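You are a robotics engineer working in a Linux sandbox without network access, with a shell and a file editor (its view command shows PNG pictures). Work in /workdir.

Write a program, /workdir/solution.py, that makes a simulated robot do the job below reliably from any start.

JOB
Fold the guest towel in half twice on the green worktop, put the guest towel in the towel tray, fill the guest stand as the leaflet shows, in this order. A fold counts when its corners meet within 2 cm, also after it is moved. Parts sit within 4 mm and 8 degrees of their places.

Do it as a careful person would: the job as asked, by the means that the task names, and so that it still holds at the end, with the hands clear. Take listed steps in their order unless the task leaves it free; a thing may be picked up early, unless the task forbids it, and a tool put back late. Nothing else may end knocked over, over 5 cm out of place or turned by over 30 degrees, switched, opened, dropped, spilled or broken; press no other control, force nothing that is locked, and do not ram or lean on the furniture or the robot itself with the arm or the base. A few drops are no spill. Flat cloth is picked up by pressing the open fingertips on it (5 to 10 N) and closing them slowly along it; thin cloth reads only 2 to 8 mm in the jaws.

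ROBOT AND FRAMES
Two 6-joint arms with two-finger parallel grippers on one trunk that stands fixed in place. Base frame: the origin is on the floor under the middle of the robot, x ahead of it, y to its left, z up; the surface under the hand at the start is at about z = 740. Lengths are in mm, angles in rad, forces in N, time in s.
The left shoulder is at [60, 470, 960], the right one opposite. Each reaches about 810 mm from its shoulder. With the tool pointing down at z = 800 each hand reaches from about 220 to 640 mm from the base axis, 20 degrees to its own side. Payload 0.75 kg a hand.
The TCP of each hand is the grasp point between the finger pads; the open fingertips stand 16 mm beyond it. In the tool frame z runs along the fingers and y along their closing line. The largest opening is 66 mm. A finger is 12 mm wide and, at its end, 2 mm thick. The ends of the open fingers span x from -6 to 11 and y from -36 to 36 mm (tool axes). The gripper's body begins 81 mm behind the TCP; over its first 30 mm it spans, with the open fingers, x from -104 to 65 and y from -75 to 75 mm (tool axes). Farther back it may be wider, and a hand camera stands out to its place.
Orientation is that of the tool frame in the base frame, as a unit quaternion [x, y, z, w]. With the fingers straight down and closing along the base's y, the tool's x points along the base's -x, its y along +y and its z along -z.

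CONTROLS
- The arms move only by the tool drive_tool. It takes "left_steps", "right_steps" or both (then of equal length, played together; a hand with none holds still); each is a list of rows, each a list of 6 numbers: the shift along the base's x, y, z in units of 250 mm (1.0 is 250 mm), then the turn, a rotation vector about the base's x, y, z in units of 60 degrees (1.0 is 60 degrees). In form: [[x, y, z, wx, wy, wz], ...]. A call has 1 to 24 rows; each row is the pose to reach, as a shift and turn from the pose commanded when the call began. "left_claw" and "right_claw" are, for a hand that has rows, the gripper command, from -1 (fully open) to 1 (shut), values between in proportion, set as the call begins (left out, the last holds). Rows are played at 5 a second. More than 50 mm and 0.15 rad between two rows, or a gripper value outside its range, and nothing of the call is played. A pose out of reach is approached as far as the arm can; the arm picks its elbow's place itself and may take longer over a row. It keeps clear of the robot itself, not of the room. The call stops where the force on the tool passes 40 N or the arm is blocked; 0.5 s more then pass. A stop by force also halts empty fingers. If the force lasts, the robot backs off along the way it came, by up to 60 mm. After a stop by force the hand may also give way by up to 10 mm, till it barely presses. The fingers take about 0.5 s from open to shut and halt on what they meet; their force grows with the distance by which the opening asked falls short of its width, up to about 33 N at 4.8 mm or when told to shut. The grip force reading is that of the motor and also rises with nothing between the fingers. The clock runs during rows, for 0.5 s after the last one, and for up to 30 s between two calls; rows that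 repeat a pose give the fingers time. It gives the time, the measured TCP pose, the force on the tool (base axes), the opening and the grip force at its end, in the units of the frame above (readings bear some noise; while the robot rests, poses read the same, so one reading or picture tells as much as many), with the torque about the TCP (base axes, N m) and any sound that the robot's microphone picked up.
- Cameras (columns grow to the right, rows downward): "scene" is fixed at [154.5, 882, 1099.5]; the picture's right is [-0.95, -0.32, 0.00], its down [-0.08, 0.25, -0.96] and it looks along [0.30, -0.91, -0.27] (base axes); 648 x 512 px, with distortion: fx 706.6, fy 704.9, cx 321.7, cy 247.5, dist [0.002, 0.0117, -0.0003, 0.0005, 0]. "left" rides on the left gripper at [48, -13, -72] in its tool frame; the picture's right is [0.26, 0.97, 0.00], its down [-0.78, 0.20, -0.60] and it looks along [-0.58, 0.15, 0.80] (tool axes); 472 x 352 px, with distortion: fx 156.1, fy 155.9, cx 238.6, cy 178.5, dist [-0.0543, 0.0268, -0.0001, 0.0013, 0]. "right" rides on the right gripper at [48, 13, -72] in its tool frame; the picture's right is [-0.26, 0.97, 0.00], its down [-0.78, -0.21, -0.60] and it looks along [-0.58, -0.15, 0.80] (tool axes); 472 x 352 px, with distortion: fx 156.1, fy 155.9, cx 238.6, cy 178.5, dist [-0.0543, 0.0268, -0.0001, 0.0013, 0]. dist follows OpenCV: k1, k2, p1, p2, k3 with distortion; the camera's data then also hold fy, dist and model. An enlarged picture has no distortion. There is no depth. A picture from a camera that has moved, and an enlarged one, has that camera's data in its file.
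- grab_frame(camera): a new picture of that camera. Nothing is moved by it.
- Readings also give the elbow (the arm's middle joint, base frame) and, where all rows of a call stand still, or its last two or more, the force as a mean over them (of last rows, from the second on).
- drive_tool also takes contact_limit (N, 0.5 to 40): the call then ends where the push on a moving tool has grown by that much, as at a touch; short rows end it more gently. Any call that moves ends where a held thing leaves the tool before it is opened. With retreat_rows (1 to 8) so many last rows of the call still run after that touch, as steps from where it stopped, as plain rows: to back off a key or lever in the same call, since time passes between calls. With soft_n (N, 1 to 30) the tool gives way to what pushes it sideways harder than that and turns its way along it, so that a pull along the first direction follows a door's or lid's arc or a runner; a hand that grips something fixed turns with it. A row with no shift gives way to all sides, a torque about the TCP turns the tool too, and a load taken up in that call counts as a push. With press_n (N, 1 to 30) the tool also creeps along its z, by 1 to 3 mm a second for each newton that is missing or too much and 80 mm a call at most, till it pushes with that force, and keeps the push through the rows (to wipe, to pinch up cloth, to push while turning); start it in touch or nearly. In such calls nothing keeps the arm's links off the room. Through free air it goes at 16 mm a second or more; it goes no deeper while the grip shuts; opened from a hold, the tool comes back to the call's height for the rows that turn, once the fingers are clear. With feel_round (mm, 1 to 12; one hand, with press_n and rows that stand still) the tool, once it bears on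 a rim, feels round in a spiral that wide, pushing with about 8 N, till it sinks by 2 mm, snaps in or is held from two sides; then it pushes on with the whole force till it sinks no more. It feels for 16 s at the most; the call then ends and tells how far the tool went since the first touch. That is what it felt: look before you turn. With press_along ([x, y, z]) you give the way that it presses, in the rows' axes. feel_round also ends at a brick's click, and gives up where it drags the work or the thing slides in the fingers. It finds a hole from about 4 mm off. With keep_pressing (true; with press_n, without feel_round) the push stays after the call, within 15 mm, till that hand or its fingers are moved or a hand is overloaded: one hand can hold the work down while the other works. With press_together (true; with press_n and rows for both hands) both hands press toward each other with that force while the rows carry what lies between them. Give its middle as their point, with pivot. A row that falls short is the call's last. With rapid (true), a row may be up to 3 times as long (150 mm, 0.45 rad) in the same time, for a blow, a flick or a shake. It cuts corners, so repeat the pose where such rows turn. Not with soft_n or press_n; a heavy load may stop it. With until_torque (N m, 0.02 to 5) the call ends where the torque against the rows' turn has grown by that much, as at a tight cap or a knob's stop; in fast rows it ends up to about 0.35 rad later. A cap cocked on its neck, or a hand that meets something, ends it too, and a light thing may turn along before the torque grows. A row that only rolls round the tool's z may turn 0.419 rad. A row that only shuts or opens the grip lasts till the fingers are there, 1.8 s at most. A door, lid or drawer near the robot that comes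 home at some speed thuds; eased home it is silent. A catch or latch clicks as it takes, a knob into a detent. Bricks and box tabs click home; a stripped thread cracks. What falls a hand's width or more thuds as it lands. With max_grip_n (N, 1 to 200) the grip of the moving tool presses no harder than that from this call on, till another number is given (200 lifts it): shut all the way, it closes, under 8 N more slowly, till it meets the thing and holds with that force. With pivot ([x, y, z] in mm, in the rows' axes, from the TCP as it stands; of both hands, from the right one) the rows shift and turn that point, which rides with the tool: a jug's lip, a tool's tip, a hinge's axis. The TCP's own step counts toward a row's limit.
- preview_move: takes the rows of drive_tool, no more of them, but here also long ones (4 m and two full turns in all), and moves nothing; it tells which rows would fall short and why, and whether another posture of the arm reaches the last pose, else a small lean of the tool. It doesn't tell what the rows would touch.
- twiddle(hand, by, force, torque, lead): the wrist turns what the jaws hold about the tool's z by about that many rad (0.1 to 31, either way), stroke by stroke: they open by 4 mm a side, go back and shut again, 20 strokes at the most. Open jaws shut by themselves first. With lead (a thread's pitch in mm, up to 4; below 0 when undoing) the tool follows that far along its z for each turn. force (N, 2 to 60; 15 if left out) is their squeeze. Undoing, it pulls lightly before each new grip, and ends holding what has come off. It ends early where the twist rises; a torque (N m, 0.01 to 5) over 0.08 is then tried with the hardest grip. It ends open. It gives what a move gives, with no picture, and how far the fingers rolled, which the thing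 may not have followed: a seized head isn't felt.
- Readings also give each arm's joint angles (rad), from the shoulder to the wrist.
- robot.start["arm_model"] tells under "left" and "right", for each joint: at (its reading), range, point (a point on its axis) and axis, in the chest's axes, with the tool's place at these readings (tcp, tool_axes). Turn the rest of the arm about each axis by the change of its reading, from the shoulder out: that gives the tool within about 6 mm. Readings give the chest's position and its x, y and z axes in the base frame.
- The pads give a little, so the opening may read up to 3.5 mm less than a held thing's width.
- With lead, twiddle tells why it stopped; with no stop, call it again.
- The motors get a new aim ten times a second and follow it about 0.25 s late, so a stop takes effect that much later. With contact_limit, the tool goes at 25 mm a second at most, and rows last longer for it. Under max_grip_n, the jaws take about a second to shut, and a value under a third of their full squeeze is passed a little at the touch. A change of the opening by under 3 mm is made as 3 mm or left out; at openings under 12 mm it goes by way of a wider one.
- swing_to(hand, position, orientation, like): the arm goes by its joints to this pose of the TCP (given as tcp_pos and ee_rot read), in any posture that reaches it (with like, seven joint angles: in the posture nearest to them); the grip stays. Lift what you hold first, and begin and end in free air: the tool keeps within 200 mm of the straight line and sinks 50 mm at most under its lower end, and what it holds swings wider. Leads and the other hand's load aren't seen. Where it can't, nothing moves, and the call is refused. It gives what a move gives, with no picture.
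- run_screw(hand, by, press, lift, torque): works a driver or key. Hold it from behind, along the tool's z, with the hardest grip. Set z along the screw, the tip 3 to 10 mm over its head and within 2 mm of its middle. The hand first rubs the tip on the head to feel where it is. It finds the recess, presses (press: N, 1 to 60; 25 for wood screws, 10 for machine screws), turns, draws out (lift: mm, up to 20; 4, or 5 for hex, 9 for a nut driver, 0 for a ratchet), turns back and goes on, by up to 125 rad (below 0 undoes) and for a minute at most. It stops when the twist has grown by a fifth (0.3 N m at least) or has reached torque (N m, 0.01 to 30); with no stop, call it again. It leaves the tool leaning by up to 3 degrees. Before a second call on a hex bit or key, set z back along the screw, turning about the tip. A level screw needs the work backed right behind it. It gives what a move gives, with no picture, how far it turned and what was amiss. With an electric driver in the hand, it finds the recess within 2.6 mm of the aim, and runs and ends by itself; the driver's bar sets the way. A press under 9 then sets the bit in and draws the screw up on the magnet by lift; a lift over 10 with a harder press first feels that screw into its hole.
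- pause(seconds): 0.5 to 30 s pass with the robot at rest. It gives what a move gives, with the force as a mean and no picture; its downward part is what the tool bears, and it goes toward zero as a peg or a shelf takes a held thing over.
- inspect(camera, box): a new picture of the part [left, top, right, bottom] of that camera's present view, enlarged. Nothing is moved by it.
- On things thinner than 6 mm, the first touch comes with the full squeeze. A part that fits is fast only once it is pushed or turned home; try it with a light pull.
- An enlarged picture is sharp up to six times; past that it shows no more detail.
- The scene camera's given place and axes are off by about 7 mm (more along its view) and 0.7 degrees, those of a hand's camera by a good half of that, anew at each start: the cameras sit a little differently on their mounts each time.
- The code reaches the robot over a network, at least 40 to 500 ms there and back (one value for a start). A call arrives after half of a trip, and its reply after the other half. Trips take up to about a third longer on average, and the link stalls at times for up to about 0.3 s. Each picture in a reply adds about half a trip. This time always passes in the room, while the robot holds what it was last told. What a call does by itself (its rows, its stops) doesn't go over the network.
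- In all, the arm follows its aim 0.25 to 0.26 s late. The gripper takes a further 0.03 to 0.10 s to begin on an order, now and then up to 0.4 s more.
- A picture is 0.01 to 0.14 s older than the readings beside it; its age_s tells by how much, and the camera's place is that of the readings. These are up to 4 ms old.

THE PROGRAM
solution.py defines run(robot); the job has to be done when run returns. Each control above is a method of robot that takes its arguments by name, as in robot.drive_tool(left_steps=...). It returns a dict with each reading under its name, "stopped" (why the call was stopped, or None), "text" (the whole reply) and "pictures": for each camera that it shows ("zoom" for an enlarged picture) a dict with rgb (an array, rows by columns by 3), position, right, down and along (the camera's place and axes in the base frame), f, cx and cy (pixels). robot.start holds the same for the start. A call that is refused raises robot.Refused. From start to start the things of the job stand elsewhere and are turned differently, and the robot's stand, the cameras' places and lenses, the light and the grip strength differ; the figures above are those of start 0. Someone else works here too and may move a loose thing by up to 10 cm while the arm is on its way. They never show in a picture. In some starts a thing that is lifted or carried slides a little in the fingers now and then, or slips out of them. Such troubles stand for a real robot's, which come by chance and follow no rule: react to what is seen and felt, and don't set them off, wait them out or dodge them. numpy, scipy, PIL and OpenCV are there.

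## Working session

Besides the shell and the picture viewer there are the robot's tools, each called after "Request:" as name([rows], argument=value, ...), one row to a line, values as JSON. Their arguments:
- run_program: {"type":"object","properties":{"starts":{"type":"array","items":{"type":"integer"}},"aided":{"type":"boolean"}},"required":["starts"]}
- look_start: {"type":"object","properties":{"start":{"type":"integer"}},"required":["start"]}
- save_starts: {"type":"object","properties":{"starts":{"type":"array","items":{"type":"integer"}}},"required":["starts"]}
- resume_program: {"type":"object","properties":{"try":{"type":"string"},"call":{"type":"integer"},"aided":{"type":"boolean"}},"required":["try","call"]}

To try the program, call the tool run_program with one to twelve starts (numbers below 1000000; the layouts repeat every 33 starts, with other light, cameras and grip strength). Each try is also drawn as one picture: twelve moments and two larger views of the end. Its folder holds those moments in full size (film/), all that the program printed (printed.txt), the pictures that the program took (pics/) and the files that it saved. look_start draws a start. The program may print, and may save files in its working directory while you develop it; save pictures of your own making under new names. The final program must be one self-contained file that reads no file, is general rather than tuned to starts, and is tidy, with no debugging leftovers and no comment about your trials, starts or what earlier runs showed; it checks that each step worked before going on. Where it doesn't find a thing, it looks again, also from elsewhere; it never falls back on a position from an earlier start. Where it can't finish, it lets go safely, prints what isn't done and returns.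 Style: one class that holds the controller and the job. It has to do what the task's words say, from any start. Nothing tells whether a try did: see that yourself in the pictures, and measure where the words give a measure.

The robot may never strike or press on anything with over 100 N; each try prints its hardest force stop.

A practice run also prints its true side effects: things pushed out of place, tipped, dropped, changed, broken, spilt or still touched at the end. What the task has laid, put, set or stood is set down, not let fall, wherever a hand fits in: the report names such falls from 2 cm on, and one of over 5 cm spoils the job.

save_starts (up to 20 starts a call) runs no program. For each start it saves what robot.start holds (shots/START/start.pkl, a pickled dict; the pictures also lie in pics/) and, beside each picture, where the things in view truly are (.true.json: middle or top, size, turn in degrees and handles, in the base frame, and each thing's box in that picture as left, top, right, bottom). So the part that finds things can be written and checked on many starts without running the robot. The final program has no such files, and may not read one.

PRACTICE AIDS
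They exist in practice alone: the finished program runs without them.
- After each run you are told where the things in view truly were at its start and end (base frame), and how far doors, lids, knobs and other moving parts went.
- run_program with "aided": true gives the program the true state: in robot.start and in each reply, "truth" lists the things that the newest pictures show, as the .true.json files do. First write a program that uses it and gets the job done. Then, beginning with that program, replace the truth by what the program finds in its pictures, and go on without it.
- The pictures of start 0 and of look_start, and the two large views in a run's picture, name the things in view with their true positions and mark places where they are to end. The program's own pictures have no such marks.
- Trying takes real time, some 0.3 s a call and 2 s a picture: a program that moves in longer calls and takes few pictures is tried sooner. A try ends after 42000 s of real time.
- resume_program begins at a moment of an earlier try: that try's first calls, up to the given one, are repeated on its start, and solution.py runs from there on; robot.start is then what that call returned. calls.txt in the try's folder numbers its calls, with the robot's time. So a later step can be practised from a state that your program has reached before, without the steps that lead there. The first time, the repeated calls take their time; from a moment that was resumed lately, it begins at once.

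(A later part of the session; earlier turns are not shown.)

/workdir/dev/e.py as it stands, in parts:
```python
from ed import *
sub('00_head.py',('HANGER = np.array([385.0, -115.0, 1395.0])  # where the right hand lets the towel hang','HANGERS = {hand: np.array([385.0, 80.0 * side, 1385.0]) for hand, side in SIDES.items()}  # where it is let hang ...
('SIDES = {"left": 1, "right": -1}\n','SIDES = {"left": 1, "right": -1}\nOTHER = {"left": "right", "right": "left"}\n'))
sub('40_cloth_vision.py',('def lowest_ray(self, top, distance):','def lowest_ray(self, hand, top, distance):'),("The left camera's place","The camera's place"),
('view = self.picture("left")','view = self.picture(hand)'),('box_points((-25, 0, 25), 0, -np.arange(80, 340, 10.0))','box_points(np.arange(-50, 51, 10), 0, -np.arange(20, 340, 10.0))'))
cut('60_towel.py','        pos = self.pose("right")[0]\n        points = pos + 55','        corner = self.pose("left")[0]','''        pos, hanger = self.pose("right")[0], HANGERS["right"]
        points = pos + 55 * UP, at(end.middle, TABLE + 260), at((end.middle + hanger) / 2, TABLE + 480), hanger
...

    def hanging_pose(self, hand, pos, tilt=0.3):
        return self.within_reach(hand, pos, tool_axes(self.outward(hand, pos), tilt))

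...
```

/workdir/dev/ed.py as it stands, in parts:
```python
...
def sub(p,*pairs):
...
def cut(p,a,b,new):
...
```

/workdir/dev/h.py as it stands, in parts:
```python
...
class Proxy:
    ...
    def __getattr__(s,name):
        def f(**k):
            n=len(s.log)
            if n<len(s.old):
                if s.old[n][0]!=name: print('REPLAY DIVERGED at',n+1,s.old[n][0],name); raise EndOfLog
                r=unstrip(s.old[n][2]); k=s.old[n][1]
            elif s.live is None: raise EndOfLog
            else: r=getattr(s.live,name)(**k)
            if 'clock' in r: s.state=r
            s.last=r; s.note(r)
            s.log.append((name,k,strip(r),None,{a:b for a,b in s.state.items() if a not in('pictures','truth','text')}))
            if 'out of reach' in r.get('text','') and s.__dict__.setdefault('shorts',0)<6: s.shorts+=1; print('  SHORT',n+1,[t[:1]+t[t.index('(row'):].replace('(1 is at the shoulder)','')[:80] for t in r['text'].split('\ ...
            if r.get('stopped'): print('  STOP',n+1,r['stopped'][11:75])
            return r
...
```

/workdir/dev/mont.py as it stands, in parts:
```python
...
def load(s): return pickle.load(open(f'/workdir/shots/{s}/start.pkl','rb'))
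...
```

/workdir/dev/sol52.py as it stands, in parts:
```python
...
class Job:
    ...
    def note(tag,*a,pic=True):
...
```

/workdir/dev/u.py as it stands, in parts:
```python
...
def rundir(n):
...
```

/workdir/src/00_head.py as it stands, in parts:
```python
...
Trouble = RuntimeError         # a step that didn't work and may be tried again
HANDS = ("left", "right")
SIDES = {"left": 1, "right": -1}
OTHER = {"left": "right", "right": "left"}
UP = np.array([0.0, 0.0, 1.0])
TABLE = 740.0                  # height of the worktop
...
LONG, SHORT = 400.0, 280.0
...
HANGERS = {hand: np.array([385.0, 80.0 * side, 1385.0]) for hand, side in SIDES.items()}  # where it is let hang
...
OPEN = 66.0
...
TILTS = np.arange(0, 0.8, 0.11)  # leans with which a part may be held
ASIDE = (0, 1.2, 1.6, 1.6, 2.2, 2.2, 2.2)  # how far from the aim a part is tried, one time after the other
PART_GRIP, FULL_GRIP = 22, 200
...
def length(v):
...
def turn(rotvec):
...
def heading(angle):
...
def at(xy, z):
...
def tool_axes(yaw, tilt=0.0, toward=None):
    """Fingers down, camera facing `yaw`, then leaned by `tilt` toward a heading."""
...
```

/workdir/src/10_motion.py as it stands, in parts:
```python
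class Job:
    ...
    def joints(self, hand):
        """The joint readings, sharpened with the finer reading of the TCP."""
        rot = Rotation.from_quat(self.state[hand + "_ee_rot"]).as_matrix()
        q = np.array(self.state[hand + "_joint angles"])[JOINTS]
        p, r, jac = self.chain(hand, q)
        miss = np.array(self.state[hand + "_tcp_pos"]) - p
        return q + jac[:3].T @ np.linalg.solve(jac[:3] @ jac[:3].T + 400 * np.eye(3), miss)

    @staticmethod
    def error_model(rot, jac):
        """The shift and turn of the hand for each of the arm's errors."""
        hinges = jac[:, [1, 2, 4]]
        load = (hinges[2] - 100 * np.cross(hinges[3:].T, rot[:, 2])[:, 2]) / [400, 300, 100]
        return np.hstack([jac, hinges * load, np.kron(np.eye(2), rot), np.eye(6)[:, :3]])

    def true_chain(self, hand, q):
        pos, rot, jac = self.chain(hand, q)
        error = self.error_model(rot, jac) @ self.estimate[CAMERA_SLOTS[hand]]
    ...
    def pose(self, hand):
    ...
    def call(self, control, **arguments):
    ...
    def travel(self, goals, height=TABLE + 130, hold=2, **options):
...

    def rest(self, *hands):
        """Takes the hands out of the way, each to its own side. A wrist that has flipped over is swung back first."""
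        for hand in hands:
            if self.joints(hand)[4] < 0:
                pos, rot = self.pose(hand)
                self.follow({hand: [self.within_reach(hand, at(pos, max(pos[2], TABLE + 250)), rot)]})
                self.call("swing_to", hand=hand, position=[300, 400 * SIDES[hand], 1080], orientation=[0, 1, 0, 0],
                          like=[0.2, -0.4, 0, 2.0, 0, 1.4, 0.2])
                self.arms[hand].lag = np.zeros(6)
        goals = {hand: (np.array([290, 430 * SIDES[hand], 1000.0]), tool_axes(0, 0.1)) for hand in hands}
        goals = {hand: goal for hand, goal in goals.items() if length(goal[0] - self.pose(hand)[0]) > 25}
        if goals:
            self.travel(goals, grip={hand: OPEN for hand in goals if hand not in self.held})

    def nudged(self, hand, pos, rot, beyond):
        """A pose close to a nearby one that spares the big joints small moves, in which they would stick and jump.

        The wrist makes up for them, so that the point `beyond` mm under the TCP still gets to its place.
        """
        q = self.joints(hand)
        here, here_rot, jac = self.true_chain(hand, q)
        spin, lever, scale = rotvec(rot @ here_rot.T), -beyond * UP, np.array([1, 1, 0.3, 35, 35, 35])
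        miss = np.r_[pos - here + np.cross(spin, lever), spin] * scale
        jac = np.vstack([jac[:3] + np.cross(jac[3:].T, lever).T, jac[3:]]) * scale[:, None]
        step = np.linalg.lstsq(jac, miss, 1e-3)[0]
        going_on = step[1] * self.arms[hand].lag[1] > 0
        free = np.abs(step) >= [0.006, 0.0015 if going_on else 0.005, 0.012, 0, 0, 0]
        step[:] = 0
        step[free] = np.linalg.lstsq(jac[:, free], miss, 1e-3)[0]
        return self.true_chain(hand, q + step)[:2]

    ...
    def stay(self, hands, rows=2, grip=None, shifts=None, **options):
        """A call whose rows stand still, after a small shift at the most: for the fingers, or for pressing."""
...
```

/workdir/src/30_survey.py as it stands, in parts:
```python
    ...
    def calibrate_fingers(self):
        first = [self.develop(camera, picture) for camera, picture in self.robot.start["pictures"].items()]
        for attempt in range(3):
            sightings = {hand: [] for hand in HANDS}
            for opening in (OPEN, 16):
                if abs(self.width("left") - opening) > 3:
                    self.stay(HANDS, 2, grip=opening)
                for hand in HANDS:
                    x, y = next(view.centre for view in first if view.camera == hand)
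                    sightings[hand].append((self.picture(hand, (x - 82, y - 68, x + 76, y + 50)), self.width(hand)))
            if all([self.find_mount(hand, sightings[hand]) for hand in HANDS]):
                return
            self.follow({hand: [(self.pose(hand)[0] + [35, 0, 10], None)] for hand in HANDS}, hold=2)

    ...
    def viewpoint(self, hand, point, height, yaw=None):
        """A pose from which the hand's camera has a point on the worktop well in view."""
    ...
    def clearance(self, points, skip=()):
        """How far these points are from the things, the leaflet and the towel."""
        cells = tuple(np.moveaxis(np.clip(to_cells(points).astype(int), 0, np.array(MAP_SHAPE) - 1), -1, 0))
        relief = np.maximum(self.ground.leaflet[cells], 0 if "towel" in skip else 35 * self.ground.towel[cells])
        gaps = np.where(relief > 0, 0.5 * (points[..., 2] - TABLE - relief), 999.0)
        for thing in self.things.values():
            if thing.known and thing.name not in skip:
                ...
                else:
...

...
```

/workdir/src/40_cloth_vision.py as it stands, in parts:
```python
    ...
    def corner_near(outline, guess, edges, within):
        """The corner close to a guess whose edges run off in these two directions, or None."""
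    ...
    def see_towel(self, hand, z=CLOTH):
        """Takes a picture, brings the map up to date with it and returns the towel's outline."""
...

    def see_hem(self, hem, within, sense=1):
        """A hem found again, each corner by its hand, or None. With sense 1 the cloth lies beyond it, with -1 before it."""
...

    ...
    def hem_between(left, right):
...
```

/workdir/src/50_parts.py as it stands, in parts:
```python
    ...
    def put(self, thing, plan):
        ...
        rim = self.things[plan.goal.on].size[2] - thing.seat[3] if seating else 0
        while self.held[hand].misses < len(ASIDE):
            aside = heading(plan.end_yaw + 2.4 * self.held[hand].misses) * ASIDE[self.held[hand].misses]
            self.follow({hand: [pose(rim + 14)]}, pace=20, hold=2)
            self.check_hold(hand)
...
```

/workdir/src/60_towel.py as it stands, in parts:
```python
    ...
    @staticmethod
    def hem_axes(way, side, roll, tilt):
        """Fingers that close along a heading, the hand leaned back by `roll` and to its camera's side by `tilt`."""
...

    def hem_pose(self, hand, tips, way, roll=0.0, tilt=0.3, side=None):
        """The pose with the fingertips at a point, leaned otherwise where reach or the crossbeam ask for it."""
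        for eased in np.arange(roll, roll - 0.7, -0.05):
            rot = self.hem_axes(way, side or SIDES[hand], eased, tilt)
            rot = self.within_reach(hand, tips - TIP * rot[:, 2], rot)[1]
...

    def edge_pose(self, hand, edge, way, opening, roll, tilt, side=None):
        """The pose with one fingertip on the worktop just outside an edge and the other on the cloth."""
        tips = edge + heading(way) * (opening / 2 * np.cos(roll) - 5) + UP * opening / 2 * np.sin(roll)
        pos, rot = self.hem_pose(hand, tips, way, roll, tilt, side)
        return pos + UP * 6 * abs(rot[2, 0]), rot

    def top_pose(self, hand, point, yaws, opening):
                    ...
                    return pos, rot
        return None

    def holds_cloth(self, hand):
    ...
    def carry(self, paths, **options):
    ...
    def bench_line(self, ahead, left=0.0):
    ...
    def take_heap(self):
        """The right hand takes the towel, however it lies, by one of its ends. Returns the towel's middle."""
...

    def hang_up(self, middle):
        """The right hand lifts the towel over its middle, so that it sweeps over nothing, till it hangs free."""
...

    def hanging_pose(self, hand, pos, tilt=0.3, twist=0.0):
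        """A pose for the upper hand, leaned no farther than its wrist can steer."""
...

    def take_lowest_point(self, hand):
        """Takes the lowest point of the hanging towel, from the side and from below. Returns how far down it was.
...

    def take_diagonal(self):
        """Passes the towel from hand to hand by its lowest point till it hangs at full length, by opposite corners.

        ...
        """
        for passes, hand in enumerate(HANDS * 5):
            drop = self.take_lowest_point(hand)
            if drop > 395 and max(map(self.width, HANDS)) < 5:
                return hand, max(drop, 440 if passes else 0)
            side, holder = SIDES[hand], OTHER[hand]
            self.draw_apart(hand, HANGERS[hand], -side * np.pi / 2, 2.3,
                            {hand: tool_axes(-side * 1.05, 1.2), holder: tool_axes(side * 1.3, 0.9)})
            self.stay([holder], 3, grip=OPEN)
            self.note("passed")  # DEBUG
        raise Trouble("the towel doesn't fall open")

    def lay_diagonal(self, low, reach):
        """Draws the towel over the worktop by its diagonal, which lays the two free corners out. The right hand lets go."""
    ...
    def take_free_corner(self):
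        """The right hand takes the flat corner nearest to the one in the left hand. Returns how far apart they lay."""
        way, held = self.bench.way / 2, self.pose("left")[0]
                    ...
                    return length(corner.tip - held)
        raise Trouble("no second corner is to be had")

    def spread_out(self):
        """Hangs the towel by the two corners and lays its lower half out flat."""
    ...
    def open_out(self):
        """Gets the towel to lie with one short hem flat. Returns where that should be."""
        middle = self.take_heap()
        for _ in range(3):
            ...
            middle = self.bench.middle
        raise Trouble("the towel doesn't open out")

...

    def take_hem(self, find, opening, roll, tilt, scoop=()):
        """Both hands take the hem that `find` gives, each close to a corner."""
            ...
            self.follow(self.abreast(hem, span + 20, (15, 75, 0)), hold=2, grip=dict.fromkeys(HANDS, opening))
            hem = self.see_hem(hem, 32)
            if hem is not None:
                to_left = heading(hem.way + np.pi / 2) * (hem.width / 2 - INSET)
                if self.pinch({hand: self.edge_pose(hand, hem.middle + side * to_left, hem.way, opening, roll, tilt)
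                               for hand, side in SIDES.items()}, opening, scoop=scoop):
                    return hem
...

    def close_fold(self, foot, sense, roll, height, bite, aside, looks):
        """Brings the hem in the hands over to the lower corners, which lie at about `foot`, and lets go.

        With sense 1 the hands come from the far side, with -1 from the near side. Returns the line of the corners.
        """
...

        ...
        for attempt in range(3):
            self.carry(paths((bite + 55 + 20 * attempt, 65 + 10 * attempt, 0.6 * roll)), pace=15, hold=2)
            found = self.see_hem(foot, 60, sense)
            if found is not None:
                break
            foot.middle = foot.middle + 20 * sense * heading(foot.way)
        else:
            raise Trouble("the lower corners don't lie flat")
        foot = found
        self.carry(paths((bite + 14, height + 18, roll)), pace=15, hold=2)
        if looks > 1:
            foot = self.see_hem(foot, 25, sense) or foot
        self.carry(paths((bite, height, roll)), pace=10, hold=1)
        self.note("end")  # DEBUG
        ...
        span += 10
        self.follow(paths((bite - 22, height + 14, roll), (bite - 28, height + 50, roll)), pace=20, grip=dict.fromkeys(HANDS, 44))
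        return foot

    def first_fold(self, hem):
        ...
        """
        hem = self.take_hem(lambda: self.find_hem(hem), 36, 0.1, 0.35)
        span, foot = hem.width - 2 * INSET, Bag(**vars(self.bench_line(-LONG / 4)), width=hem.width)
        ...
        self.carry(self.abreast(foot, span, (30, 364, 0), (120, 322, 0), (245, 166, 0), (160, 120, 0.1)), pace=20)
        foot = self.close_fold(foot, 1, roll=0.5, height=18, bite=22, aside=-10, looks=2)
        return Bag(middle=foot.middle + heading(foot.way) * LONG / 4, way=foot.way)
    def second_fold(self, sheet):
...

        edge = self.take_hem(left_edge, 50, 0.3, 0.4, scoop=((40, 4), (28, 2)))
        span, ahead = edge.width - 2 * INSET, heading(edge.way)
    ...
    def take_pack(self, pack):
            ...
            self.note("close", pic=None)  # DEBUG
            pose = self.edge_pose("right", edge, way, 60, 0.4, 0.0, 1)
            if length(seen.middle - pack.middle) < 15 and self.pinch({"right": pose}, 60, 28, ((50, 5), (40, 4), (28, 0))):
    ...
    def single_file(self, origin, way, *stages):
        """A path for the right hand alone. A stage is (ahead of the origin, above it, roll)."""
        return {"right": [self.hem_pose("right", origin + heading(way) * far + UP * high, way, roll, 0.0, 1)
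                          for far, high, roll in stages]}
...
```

View /workdir/view/a.png

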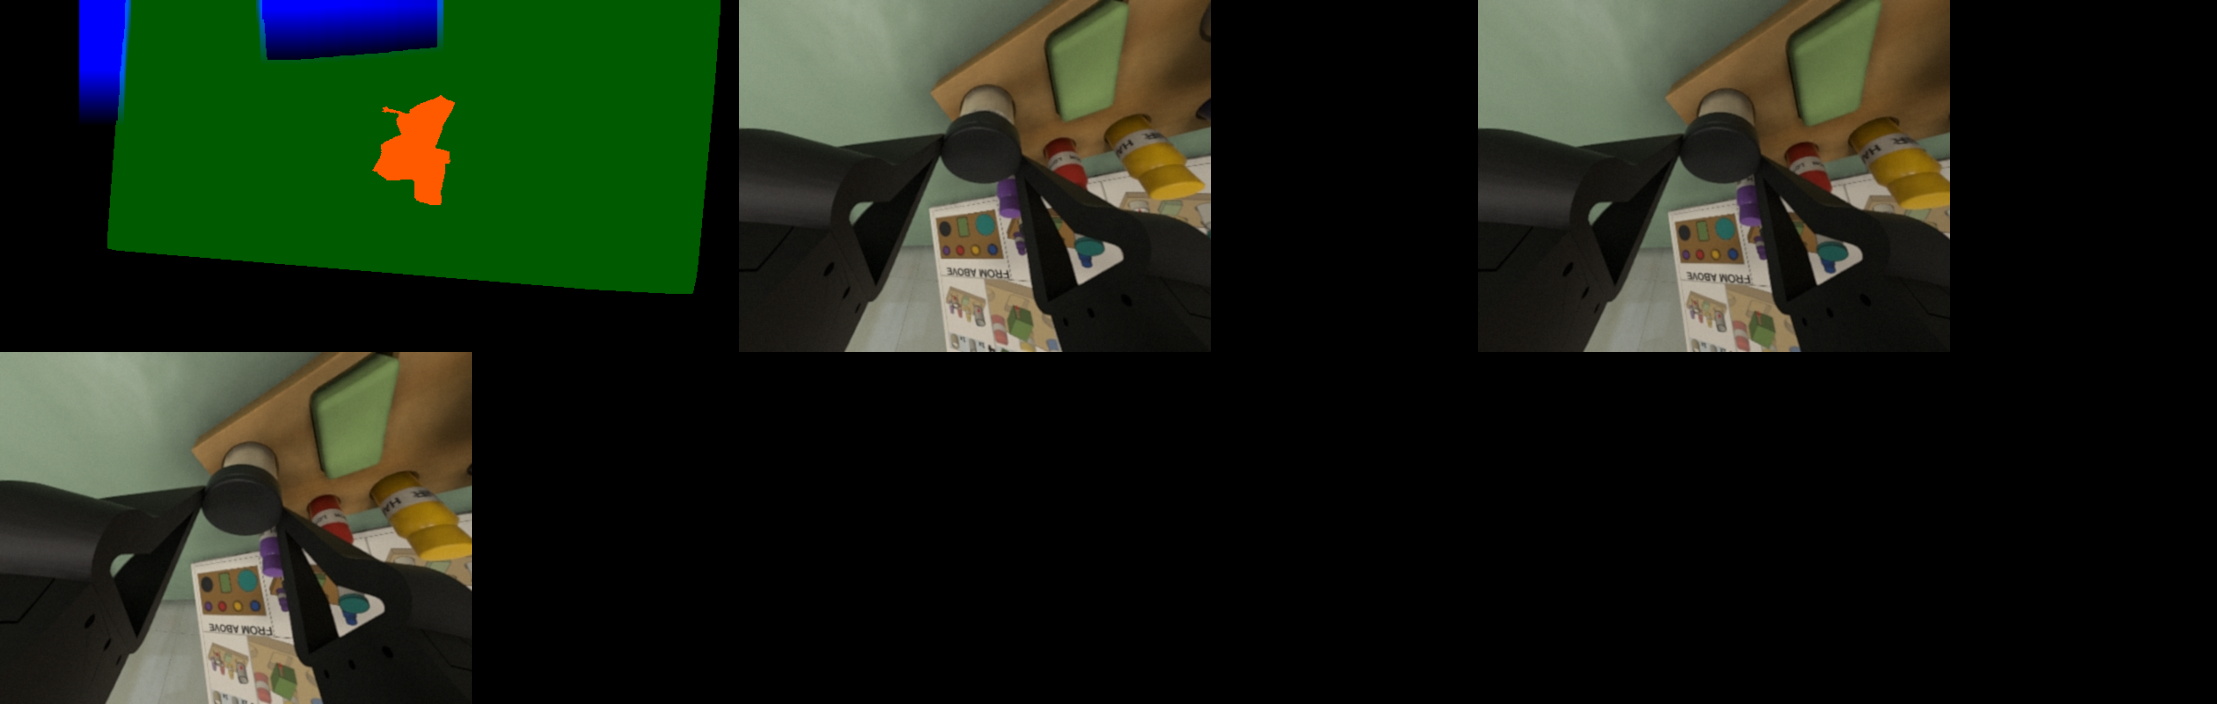

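```bash
cd /workdir/dev; python3 - <<'E'
from ed import *
sub('30_survey.py',("35 * self.ground.towel","14 * self.ground.towel"))
sub('00_head.py',("ASIDE = (0, 1.2, 1.6, 1.6, 2.2, 2.2, 2.2)","ASIDE = (0, 1.2, 1.6, 1.9, 2.3, 2.7, 3.0, 3.3, 3.6, 3.9)"))
sub('50_parts.py',('''        while self.held[hand].misses < len(ASIDE):
            aside = heading(plan.end_yaw + 2.4 * self.held[hand].misses) * ASIDE[self.held[hand].misses]
''','''        for attempt in range(self.held[hand].misses if seating else 0, len(ASIDE)):
            aside = heading(plan.end_yaw + 2.4 * attempt) * ASIDE[attempt]
'''))
cut('40_cloth_vision.py','    def see_hem','    @staticmethod\n    def hem_between','''    def see_hem(self, hem, within, sense=1, hands=HANDS):
        """Brings a hem's place up to date. Returns whether each of these hands saw its own corner of it.

        With sense 1 the cloth lies beyond the hem, with -1 before it.
        """
        ahead, left = heading(hem.way), heading(hem.way + np.pi / 2)
        guesses = [hem.middle + left * SIDES[hand] * hem.width / 2 for hand in hands]
        corners = [self.corner_near(self.see_towel(hand), guess, np.array([ahead * sense, -left * SIDES[hand]]), within)
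                   for hand, guess in zip(hands, guesses)]
        self.note("back" if self.holds_cloth("left") else "hover", corners, pic=self.holds_cloth("left"))  # DEBUG
        shifts = [corner - guess for corner, guess in zip(corners, guesses) if corner is not None]
        if len(shifts) == 2:
            if abs(length(corners[0] - corners[1]) - hem.width) > 16:
                return False
            vars(hem).update(vars(self.hem_between(*corners)))
        elif shifts:
            hem.middle = hem.middle + shifts[0]
        return len(shifts) == len(hands)

''')
sub('60_towel.py',('''            hem = self.see_hem(hem, 32)
            if hem is not None:
''','''            if self.see_hem(hem, 32):
'''),
('''            found = self.see_hem(foot, 60, sense)
            if found is not None:
                break
            foot.middle = foot.middle + 20 * sense * heading(foot.way)
''','''            if self.see_hem(foot, 60 + 10 * attempt, sense, seers):
                break
'''),("        foot = found\n",""),("(bite + 55 + 20 * attempt, 65 + 10 * attempt","(bite + 55 + 25 * attempt, 65 + 15 * attempt"),
('''        if looks > 1:
            foot = self.see_hem(foot, 25, sense) or foot
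''','''        self.see_hem(foot, 20, sense, seers)
'''),("aside, looks):","aside, seers):"),("looks=2","seers=HANDS"),("looks=1",'seers=["right"]'),
(" Returns the line of the corners.",""),("grip=dict.fromkeys(HANDS, 44))\n        return foot\n","grip=dict.fromkeys(HANDS, 44))\n"),("foot = self.close_fold","self.close_fold"),
("tilt=0.3, side=None):","tilt=0.3):"),("side or SIDES[hand], eased","SIDES[hand], eased"),("roll, tilt, side=None):","roll, tilt):"),("way, roll, tilt, side)","way, roll, tilt)"),
("60, 0.4, 0.0, 1)","60, 0.4, 0.0)"),("way, roll, 0.0, 1)","way, roll, 0.0)"),
("def take_hem(self, find, opening, roll, tilt, scoop=()):","def take_hem(self, find, opening, roll, tilts, scoop=()):"),
("for hand, side in SIDES.items()}, opening, scoop=scoop)","for (hand, side), tilt in zip(SIDES.items(), tilts)}, opening, scoop=scoop)"),
("36, 0.1, 0.35)","36, 0.1, (0.35, 0.35))"),("50, 0.3, 0.4, scoop","50, 0.3, (0.45, 0.2), scoop"))
cut('60_towel.py','    def hang_up','    def hanging_pose','''    def hang_up(self, hand, middle):
        """Lifts the towel over its middle, so that it sweeps over nothing, till it hangs free."""
        pos, hanger = self.pose(hand)[0], HANGERS[hand]
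        points = pos + 55 * UP, at(middle, TABLE + 260), at((middle + hanger) / 2, TABLE + 480), hanger
        self.rest(OTHER[hand])
        self.carry({hand: [self.hanging_pose(hand, point) for point in points]})

''')
sub('60_towel.py',("def take_diagonal(self):","def take_diagonal(self, holder, by_corner):"),
('''        for passes, hand in enumerate(HANDS * 5):
            drop = self.take_lowest_point(hand)
            if drop > 395 and max(map(self.width, HANDS)) < 5:
                return hand, max(drop, 440 if passes else 0)
            side, holder = SIDES[hand], OTHER[hand]
''','''        for _ in range(10):
            hand, side = OTHER[holder], -SIDES[holder]
            drop = self.take_lowest_point(hand)
            if by_corner and drop > 395 and max(map(self.width, HANDS)) < 5:
                return hand, max(drop, 440)
'''),('''            self.note("passed")  # DEBUG
''','''            holder, by_corner = hand, True
            self.note("passed")  # DEBUG
'''),
("Returns how far apart they lay.\"\"\"","Returns how far apart they lay, or None.\"\"\""),
('''        for attempt in range(3):
            view = self.viewpoint("right", held + turn(UP * way) @ (-150, -140, 0), 200, way + 0.3 + 0.3 * attempt)''','''        for attempt in range(2):
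            view = self.viewpoint("right", held + turn(UP * way) @ (-150, -140, 0), 200, way + 0.3 + 0.5 * attempt)'''),
('''        raise Trouble("no second corner is to be had")
''','''        return None
'''))
cut('60_towel.py','        middle = self.take_heap()','        raise Trouble("the towel doesn\'t open out")','''        holder, middle = "right", self.take_heap()
        for attempt in range(4):
            self.hang_up(holder, middle)
            self.lay_diagonal(*self.take_diagonal(holder, attempt > 0))
            apart = self.take_free_corner()
            if apart and apart < SHORT + 10:
                self.spread_out()
                return Bag(**vars(self.bench_line(-90)), width=SHORT)
            if apart:
                self.stay(["left"], 2, grip=OPEN)
            holder, middle = "right" if apart else "left", self.bench.middle
''')
cut('10_motion.py','    def rest(self','    def nudged','''    def rest(self, *hands):
        """Takes the hands out of the way, each to its own side."""
        goals = {hand: (np.array([290, 430 * SIDES[hand], 1000.0]), tool_axes(0, 0.1)) for hand in hands}
        for hand in hands:
            if self.joints(hand)[4] < 0 or self.joints(hand)[2] < 0.25:
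                self.unwind(hand)
        goals = {hand: goal for hand, goal in goals.items() if length(goal[0] - self.pose(hand)[0]) > 25}
        if goals:
            self.travel(goals, grip={hand: OPEN for hand in goals if hand not in self.held})

    def unwind(self, hand):
        """Swings an arm that is stretched out, or whose wrist has flipped over, back into its usual posture."""
        if self.pose(hand)[0][2] < TABLE + 150:
            self.call("drive_tool", **{hand + "_steps": [[0, 0, 0.1 * row, 0, 0, 0] for row in range(1, 6)]})
        self.call("swing_to", hand=hand, position=[300, 400 * SIDES[hand], 1080], orientation=[0, 1, 0, 0],
                  like=[0.2, -0.4, 0, 2.0, 0, 1.4, 0.2])
        self.arms[hand].lag = np.zeros(6)

''')
E
python3 jl.py 52_43:565:598 | sed 's/, /,/g; s/(1 is at the shoulder)//' | cut -c1-170|head -22; python3 - <<'E'
from u import *
st,log=pickle.load(open(rundir('52_43')+'/log.pkl','rb')); print(log[598][2]['text'][:900])
E
```

```text
565 l[361,185,963] q[0.8,0.1,1.8,-0.0,1.1,0.2] w66 r[449,-17,887] q[0.8,1.2,0.0,0.1,1.8,-2.7] w66  ['(row 1: joint 2,3 at its end ; short by 14.0 mm and 0.105 rad)']
566 l[363,174,960] q[0.8,0.1,1.8,-0.0,1.1,0.2] w66 r[451,-18,888] q[0.8,1.2,0.0,0.2,1.8,-2.7] w66  ['(row 1: joint 2,3 at its end ; short by 12.0 mm and 0.105 rad)']
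570 l[363,179,956] q[0.8,0.1,1.8,-0.0,1.1,0.2] w66 r[452,-18,888] q[0.8,1.2,0.0,0.2,1.8,-2.7] w66  ['(row 1: joint 2,3 at its end ; short by 23.0 mm and 0.087 rad)']
571 l[360,186,962] q[0.8,0.1,1.8,-0.0,1.1,0.2] w66 r[451,-19,877] q[0.8,1.2,0.1,0.2,1.8,-2.7] w66  ['(row 1: joint 2,3 at its end ; short by 17.0 mm and 0.087 rad)']
572 l[360,191,963] q[0.8,0.1,1.8,-0.0,1.1,0.2] w66 r[452,-19,877] q[0.8,1.2,0.1,0.2,1.8,-2.7] w66  ['(row 1: joint 2,3 at its end ; short by 18.0 mm and 0.087 rad)']
573 l[357,196,967] q[0.8,0.1,1.8,-0.0,1.1,0.2] w66 r[452,-19,885] q[0.8,1.2,0.1,0.2,1.8,-2.7] w66  ['(row 1: joint 2,3 at its end ; short by 23.0 mm and 0.122 rad)']
574 l[354,202,967] q[0.8,0.1,1.8,-0.0,1.1,0.2] w66 r[452,-19,888] q[0.8,1.2,0.0,0.2,1.8,-2.7] w66  ['(row 1: joint 2,3 at its end ; short by 22.0 mm and 0.122 rad)']
575 l[354,207,969] q[0.7,0.0,1.8,-0.0,1.1,0.2] w66 r[452,-20,890] q[0.8,1.2,0.0,0.2,1.8,-2.6] w66  ['(row 1: joint 2,3 at its end ; short by 18.0 mm and 0.105 rad)']
576 l[351,214,970] q[0.7,0.0,1.9,-0.0,1.1,0.2] w66 r[452,-21,879] q[0.8,1.2,0.1,0.2,1.8,-2.6] w66  ['(row 1: joint 2,3 at its end ; short by 20.0 mm and 0.122 rad)']
577 l[351,219,970] q[0.7,0.0,1.9,-0.0,1.1,0.2] w66 r[452,-21,880] q[0.8,1.2,0.1,0.2,1.8,-2.6] w66  ['(row 1: joint 2,3 at its end ; short by 21.0 mm and 0.122 rad)']
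578 l[348,222,972] q[0.7,-0.0,1.9,-0.0,1.1,0.2] w66 r[454,-21,891] q[0.8,1.2,0.0,0.2,1.8,-2.6] w66  ['(row 1: joint 2,3 at its end ; short by 21.0 mm and 0.122 rad)']
579 l[346,228,972] q[0.7,-0.0,1.9,-0.0,1.1,0.2] w66 r[454,-21,891] q[0.8,1.2,0.0,0.2,1.8,-2.6] w66  ['(row 1: joint 2,3 at its end ; short by 18.0 mm and 0.122 rad)']
580 l[346,234,973] q[0.7,-0.0,1.9,-0.0,1.1,0.3] w66 r[452,-23,882] q[0.8,1.2,0.1,0.2,1.8,-2.6] w66  ['(row 1: joint 2,3 at its end ; short by 20.0 mm and 0.122 rad)']
581 l[344,238,974] q[0.7,-0.0,1.9,-0.0,1.1,0.3] w66 r[454,-23,891] q[0.8,1.2,0.0,0.2,1.8,-2.6] w66  ['(row 1: joint 2,3 at its end ; short by 20.0 mm and 0.122 rad)']
582 l[341,243,975] q[0.7,-0.1,1.9,-0.0,1.1,0.3] w66 r[454,-23,891] q[0.8,1.2,0.0,0.2,1.8,-2.6] w66  ['(row 1: joint 2,3 at its end ; short by 18.0 mm and 0.122 rad)']
583 l[340,247,976] q[0.7,-0.1,1.9,-0.0,1.1,0.3] w66 r[454,-24,887] q[0.8,1.2,0.0,0.1,1.8,-2.6] w66  ['(row 1: joint 2,3 at its end ; short by 20.0 mm and 0.122 rad)']
584 l[339,255,977] q[0.7,-0.1,2.0,-0.0,1.1,0.3] w66 r[454,-25,885] q[0.8,1.2,0.1,0.1,1.8,-2.6] w66  ['(row 1: joint 2,3 at its end ; short by 19.0 mm and 0.122 rad)']
585 l[338,258,976] q[0.7,-0.1,2.0,-0.0,1.1,0.3] w66 r[454,-26,879] q[0.8,1.2,0.1,0.2,1.8,-2.6] w66  ['(row 1: joint 2,3 at its end ; short by 21.0 mm and 0.122 rad)']
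586 l[336,263,978] q[0.7,-0.1,2.0,-0.0,1.1,0.3] w66 r[454,-25,890] q[0.8,1.2,0.0,0.2,1.8,-2.6] w66  ['(row 1: joint 2,3 at its end ; short by 17.0 mm and 0.122 rad)']
587 l[335,267,979] q[0.7,-0.1,2.0,-0.0,1.1,0.3] w66 r[455,-26,890] q[0.8,1.2,0.0,0.2,1.8,-2.6] w66  ['(row 1: joint 2,3 at its end ; short by 21.0 mm and 0.122 rad)']
588 l[333,271,981] q[0.6,-0.1,2.0,-0.0,1.1,0.3] w66 r[456,-26,890] q[0.8,1.2,0.0,0.1,1.8,-2.5] w66  ['(row 1: joint 2,3 at its end ; short by 20.0 mm and 0.122 rad)']
589 l[331,276,981] q[0.6,-0.1,2.0,-0.0,1.1,0.3] w66 r[456,-27,891] q[0.8,1.2,0.0,0.2,1.8,-2.5] w66  ['(row 1: joint 2,3 at its end ; short by 20.0 mm and 0.122 rad)']
clock: 814.7
left_tcp_pos: [318.8, 321.5, 986.8]
left_ee_rot: [0.129, 0.99, -0.014, 0.058]
left_contact_force: [9.8, -6.2, 2.3]
left_wrist_torque: [0.02, 0.07, -0.05]
left_gripper_width: 66.0
left_gripper_force: 0.1
left_joint angles: [0.536, -0.243, 0.0, 2.084, -0.023, 1.182, 0.283]
left_elbow: [47.8, 476.9, 1266.1]
right_tcp_pos: [456.5, -31.0, 887.1]
right_ee_rot: [0.994, 0.077, -0.049, -0.055]
right_contact_force: [9.8, 10.2, 3.1]
right_wrist_torque: [0.23, -0.15, 0.08]
right_gripper_width: 66.0
right_gripper_force: 0.1
right_joint angles: [0.787, 1.241, 0.0, 0.045, 0.152, 1.854, -2.466]
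right_elbow: [273.9, -255.1, 1001.0]
right hand out of reach, approached as far as the arm can: row 1 (row 1: joint 2, 3 at its end (1 is at the shoulder); short by 17.0 mm and 0.122 rad)
left joints allow a turn about the tool's z of: [3.316, -2.618]
right joints allow a turn about the tool's z of: 
```

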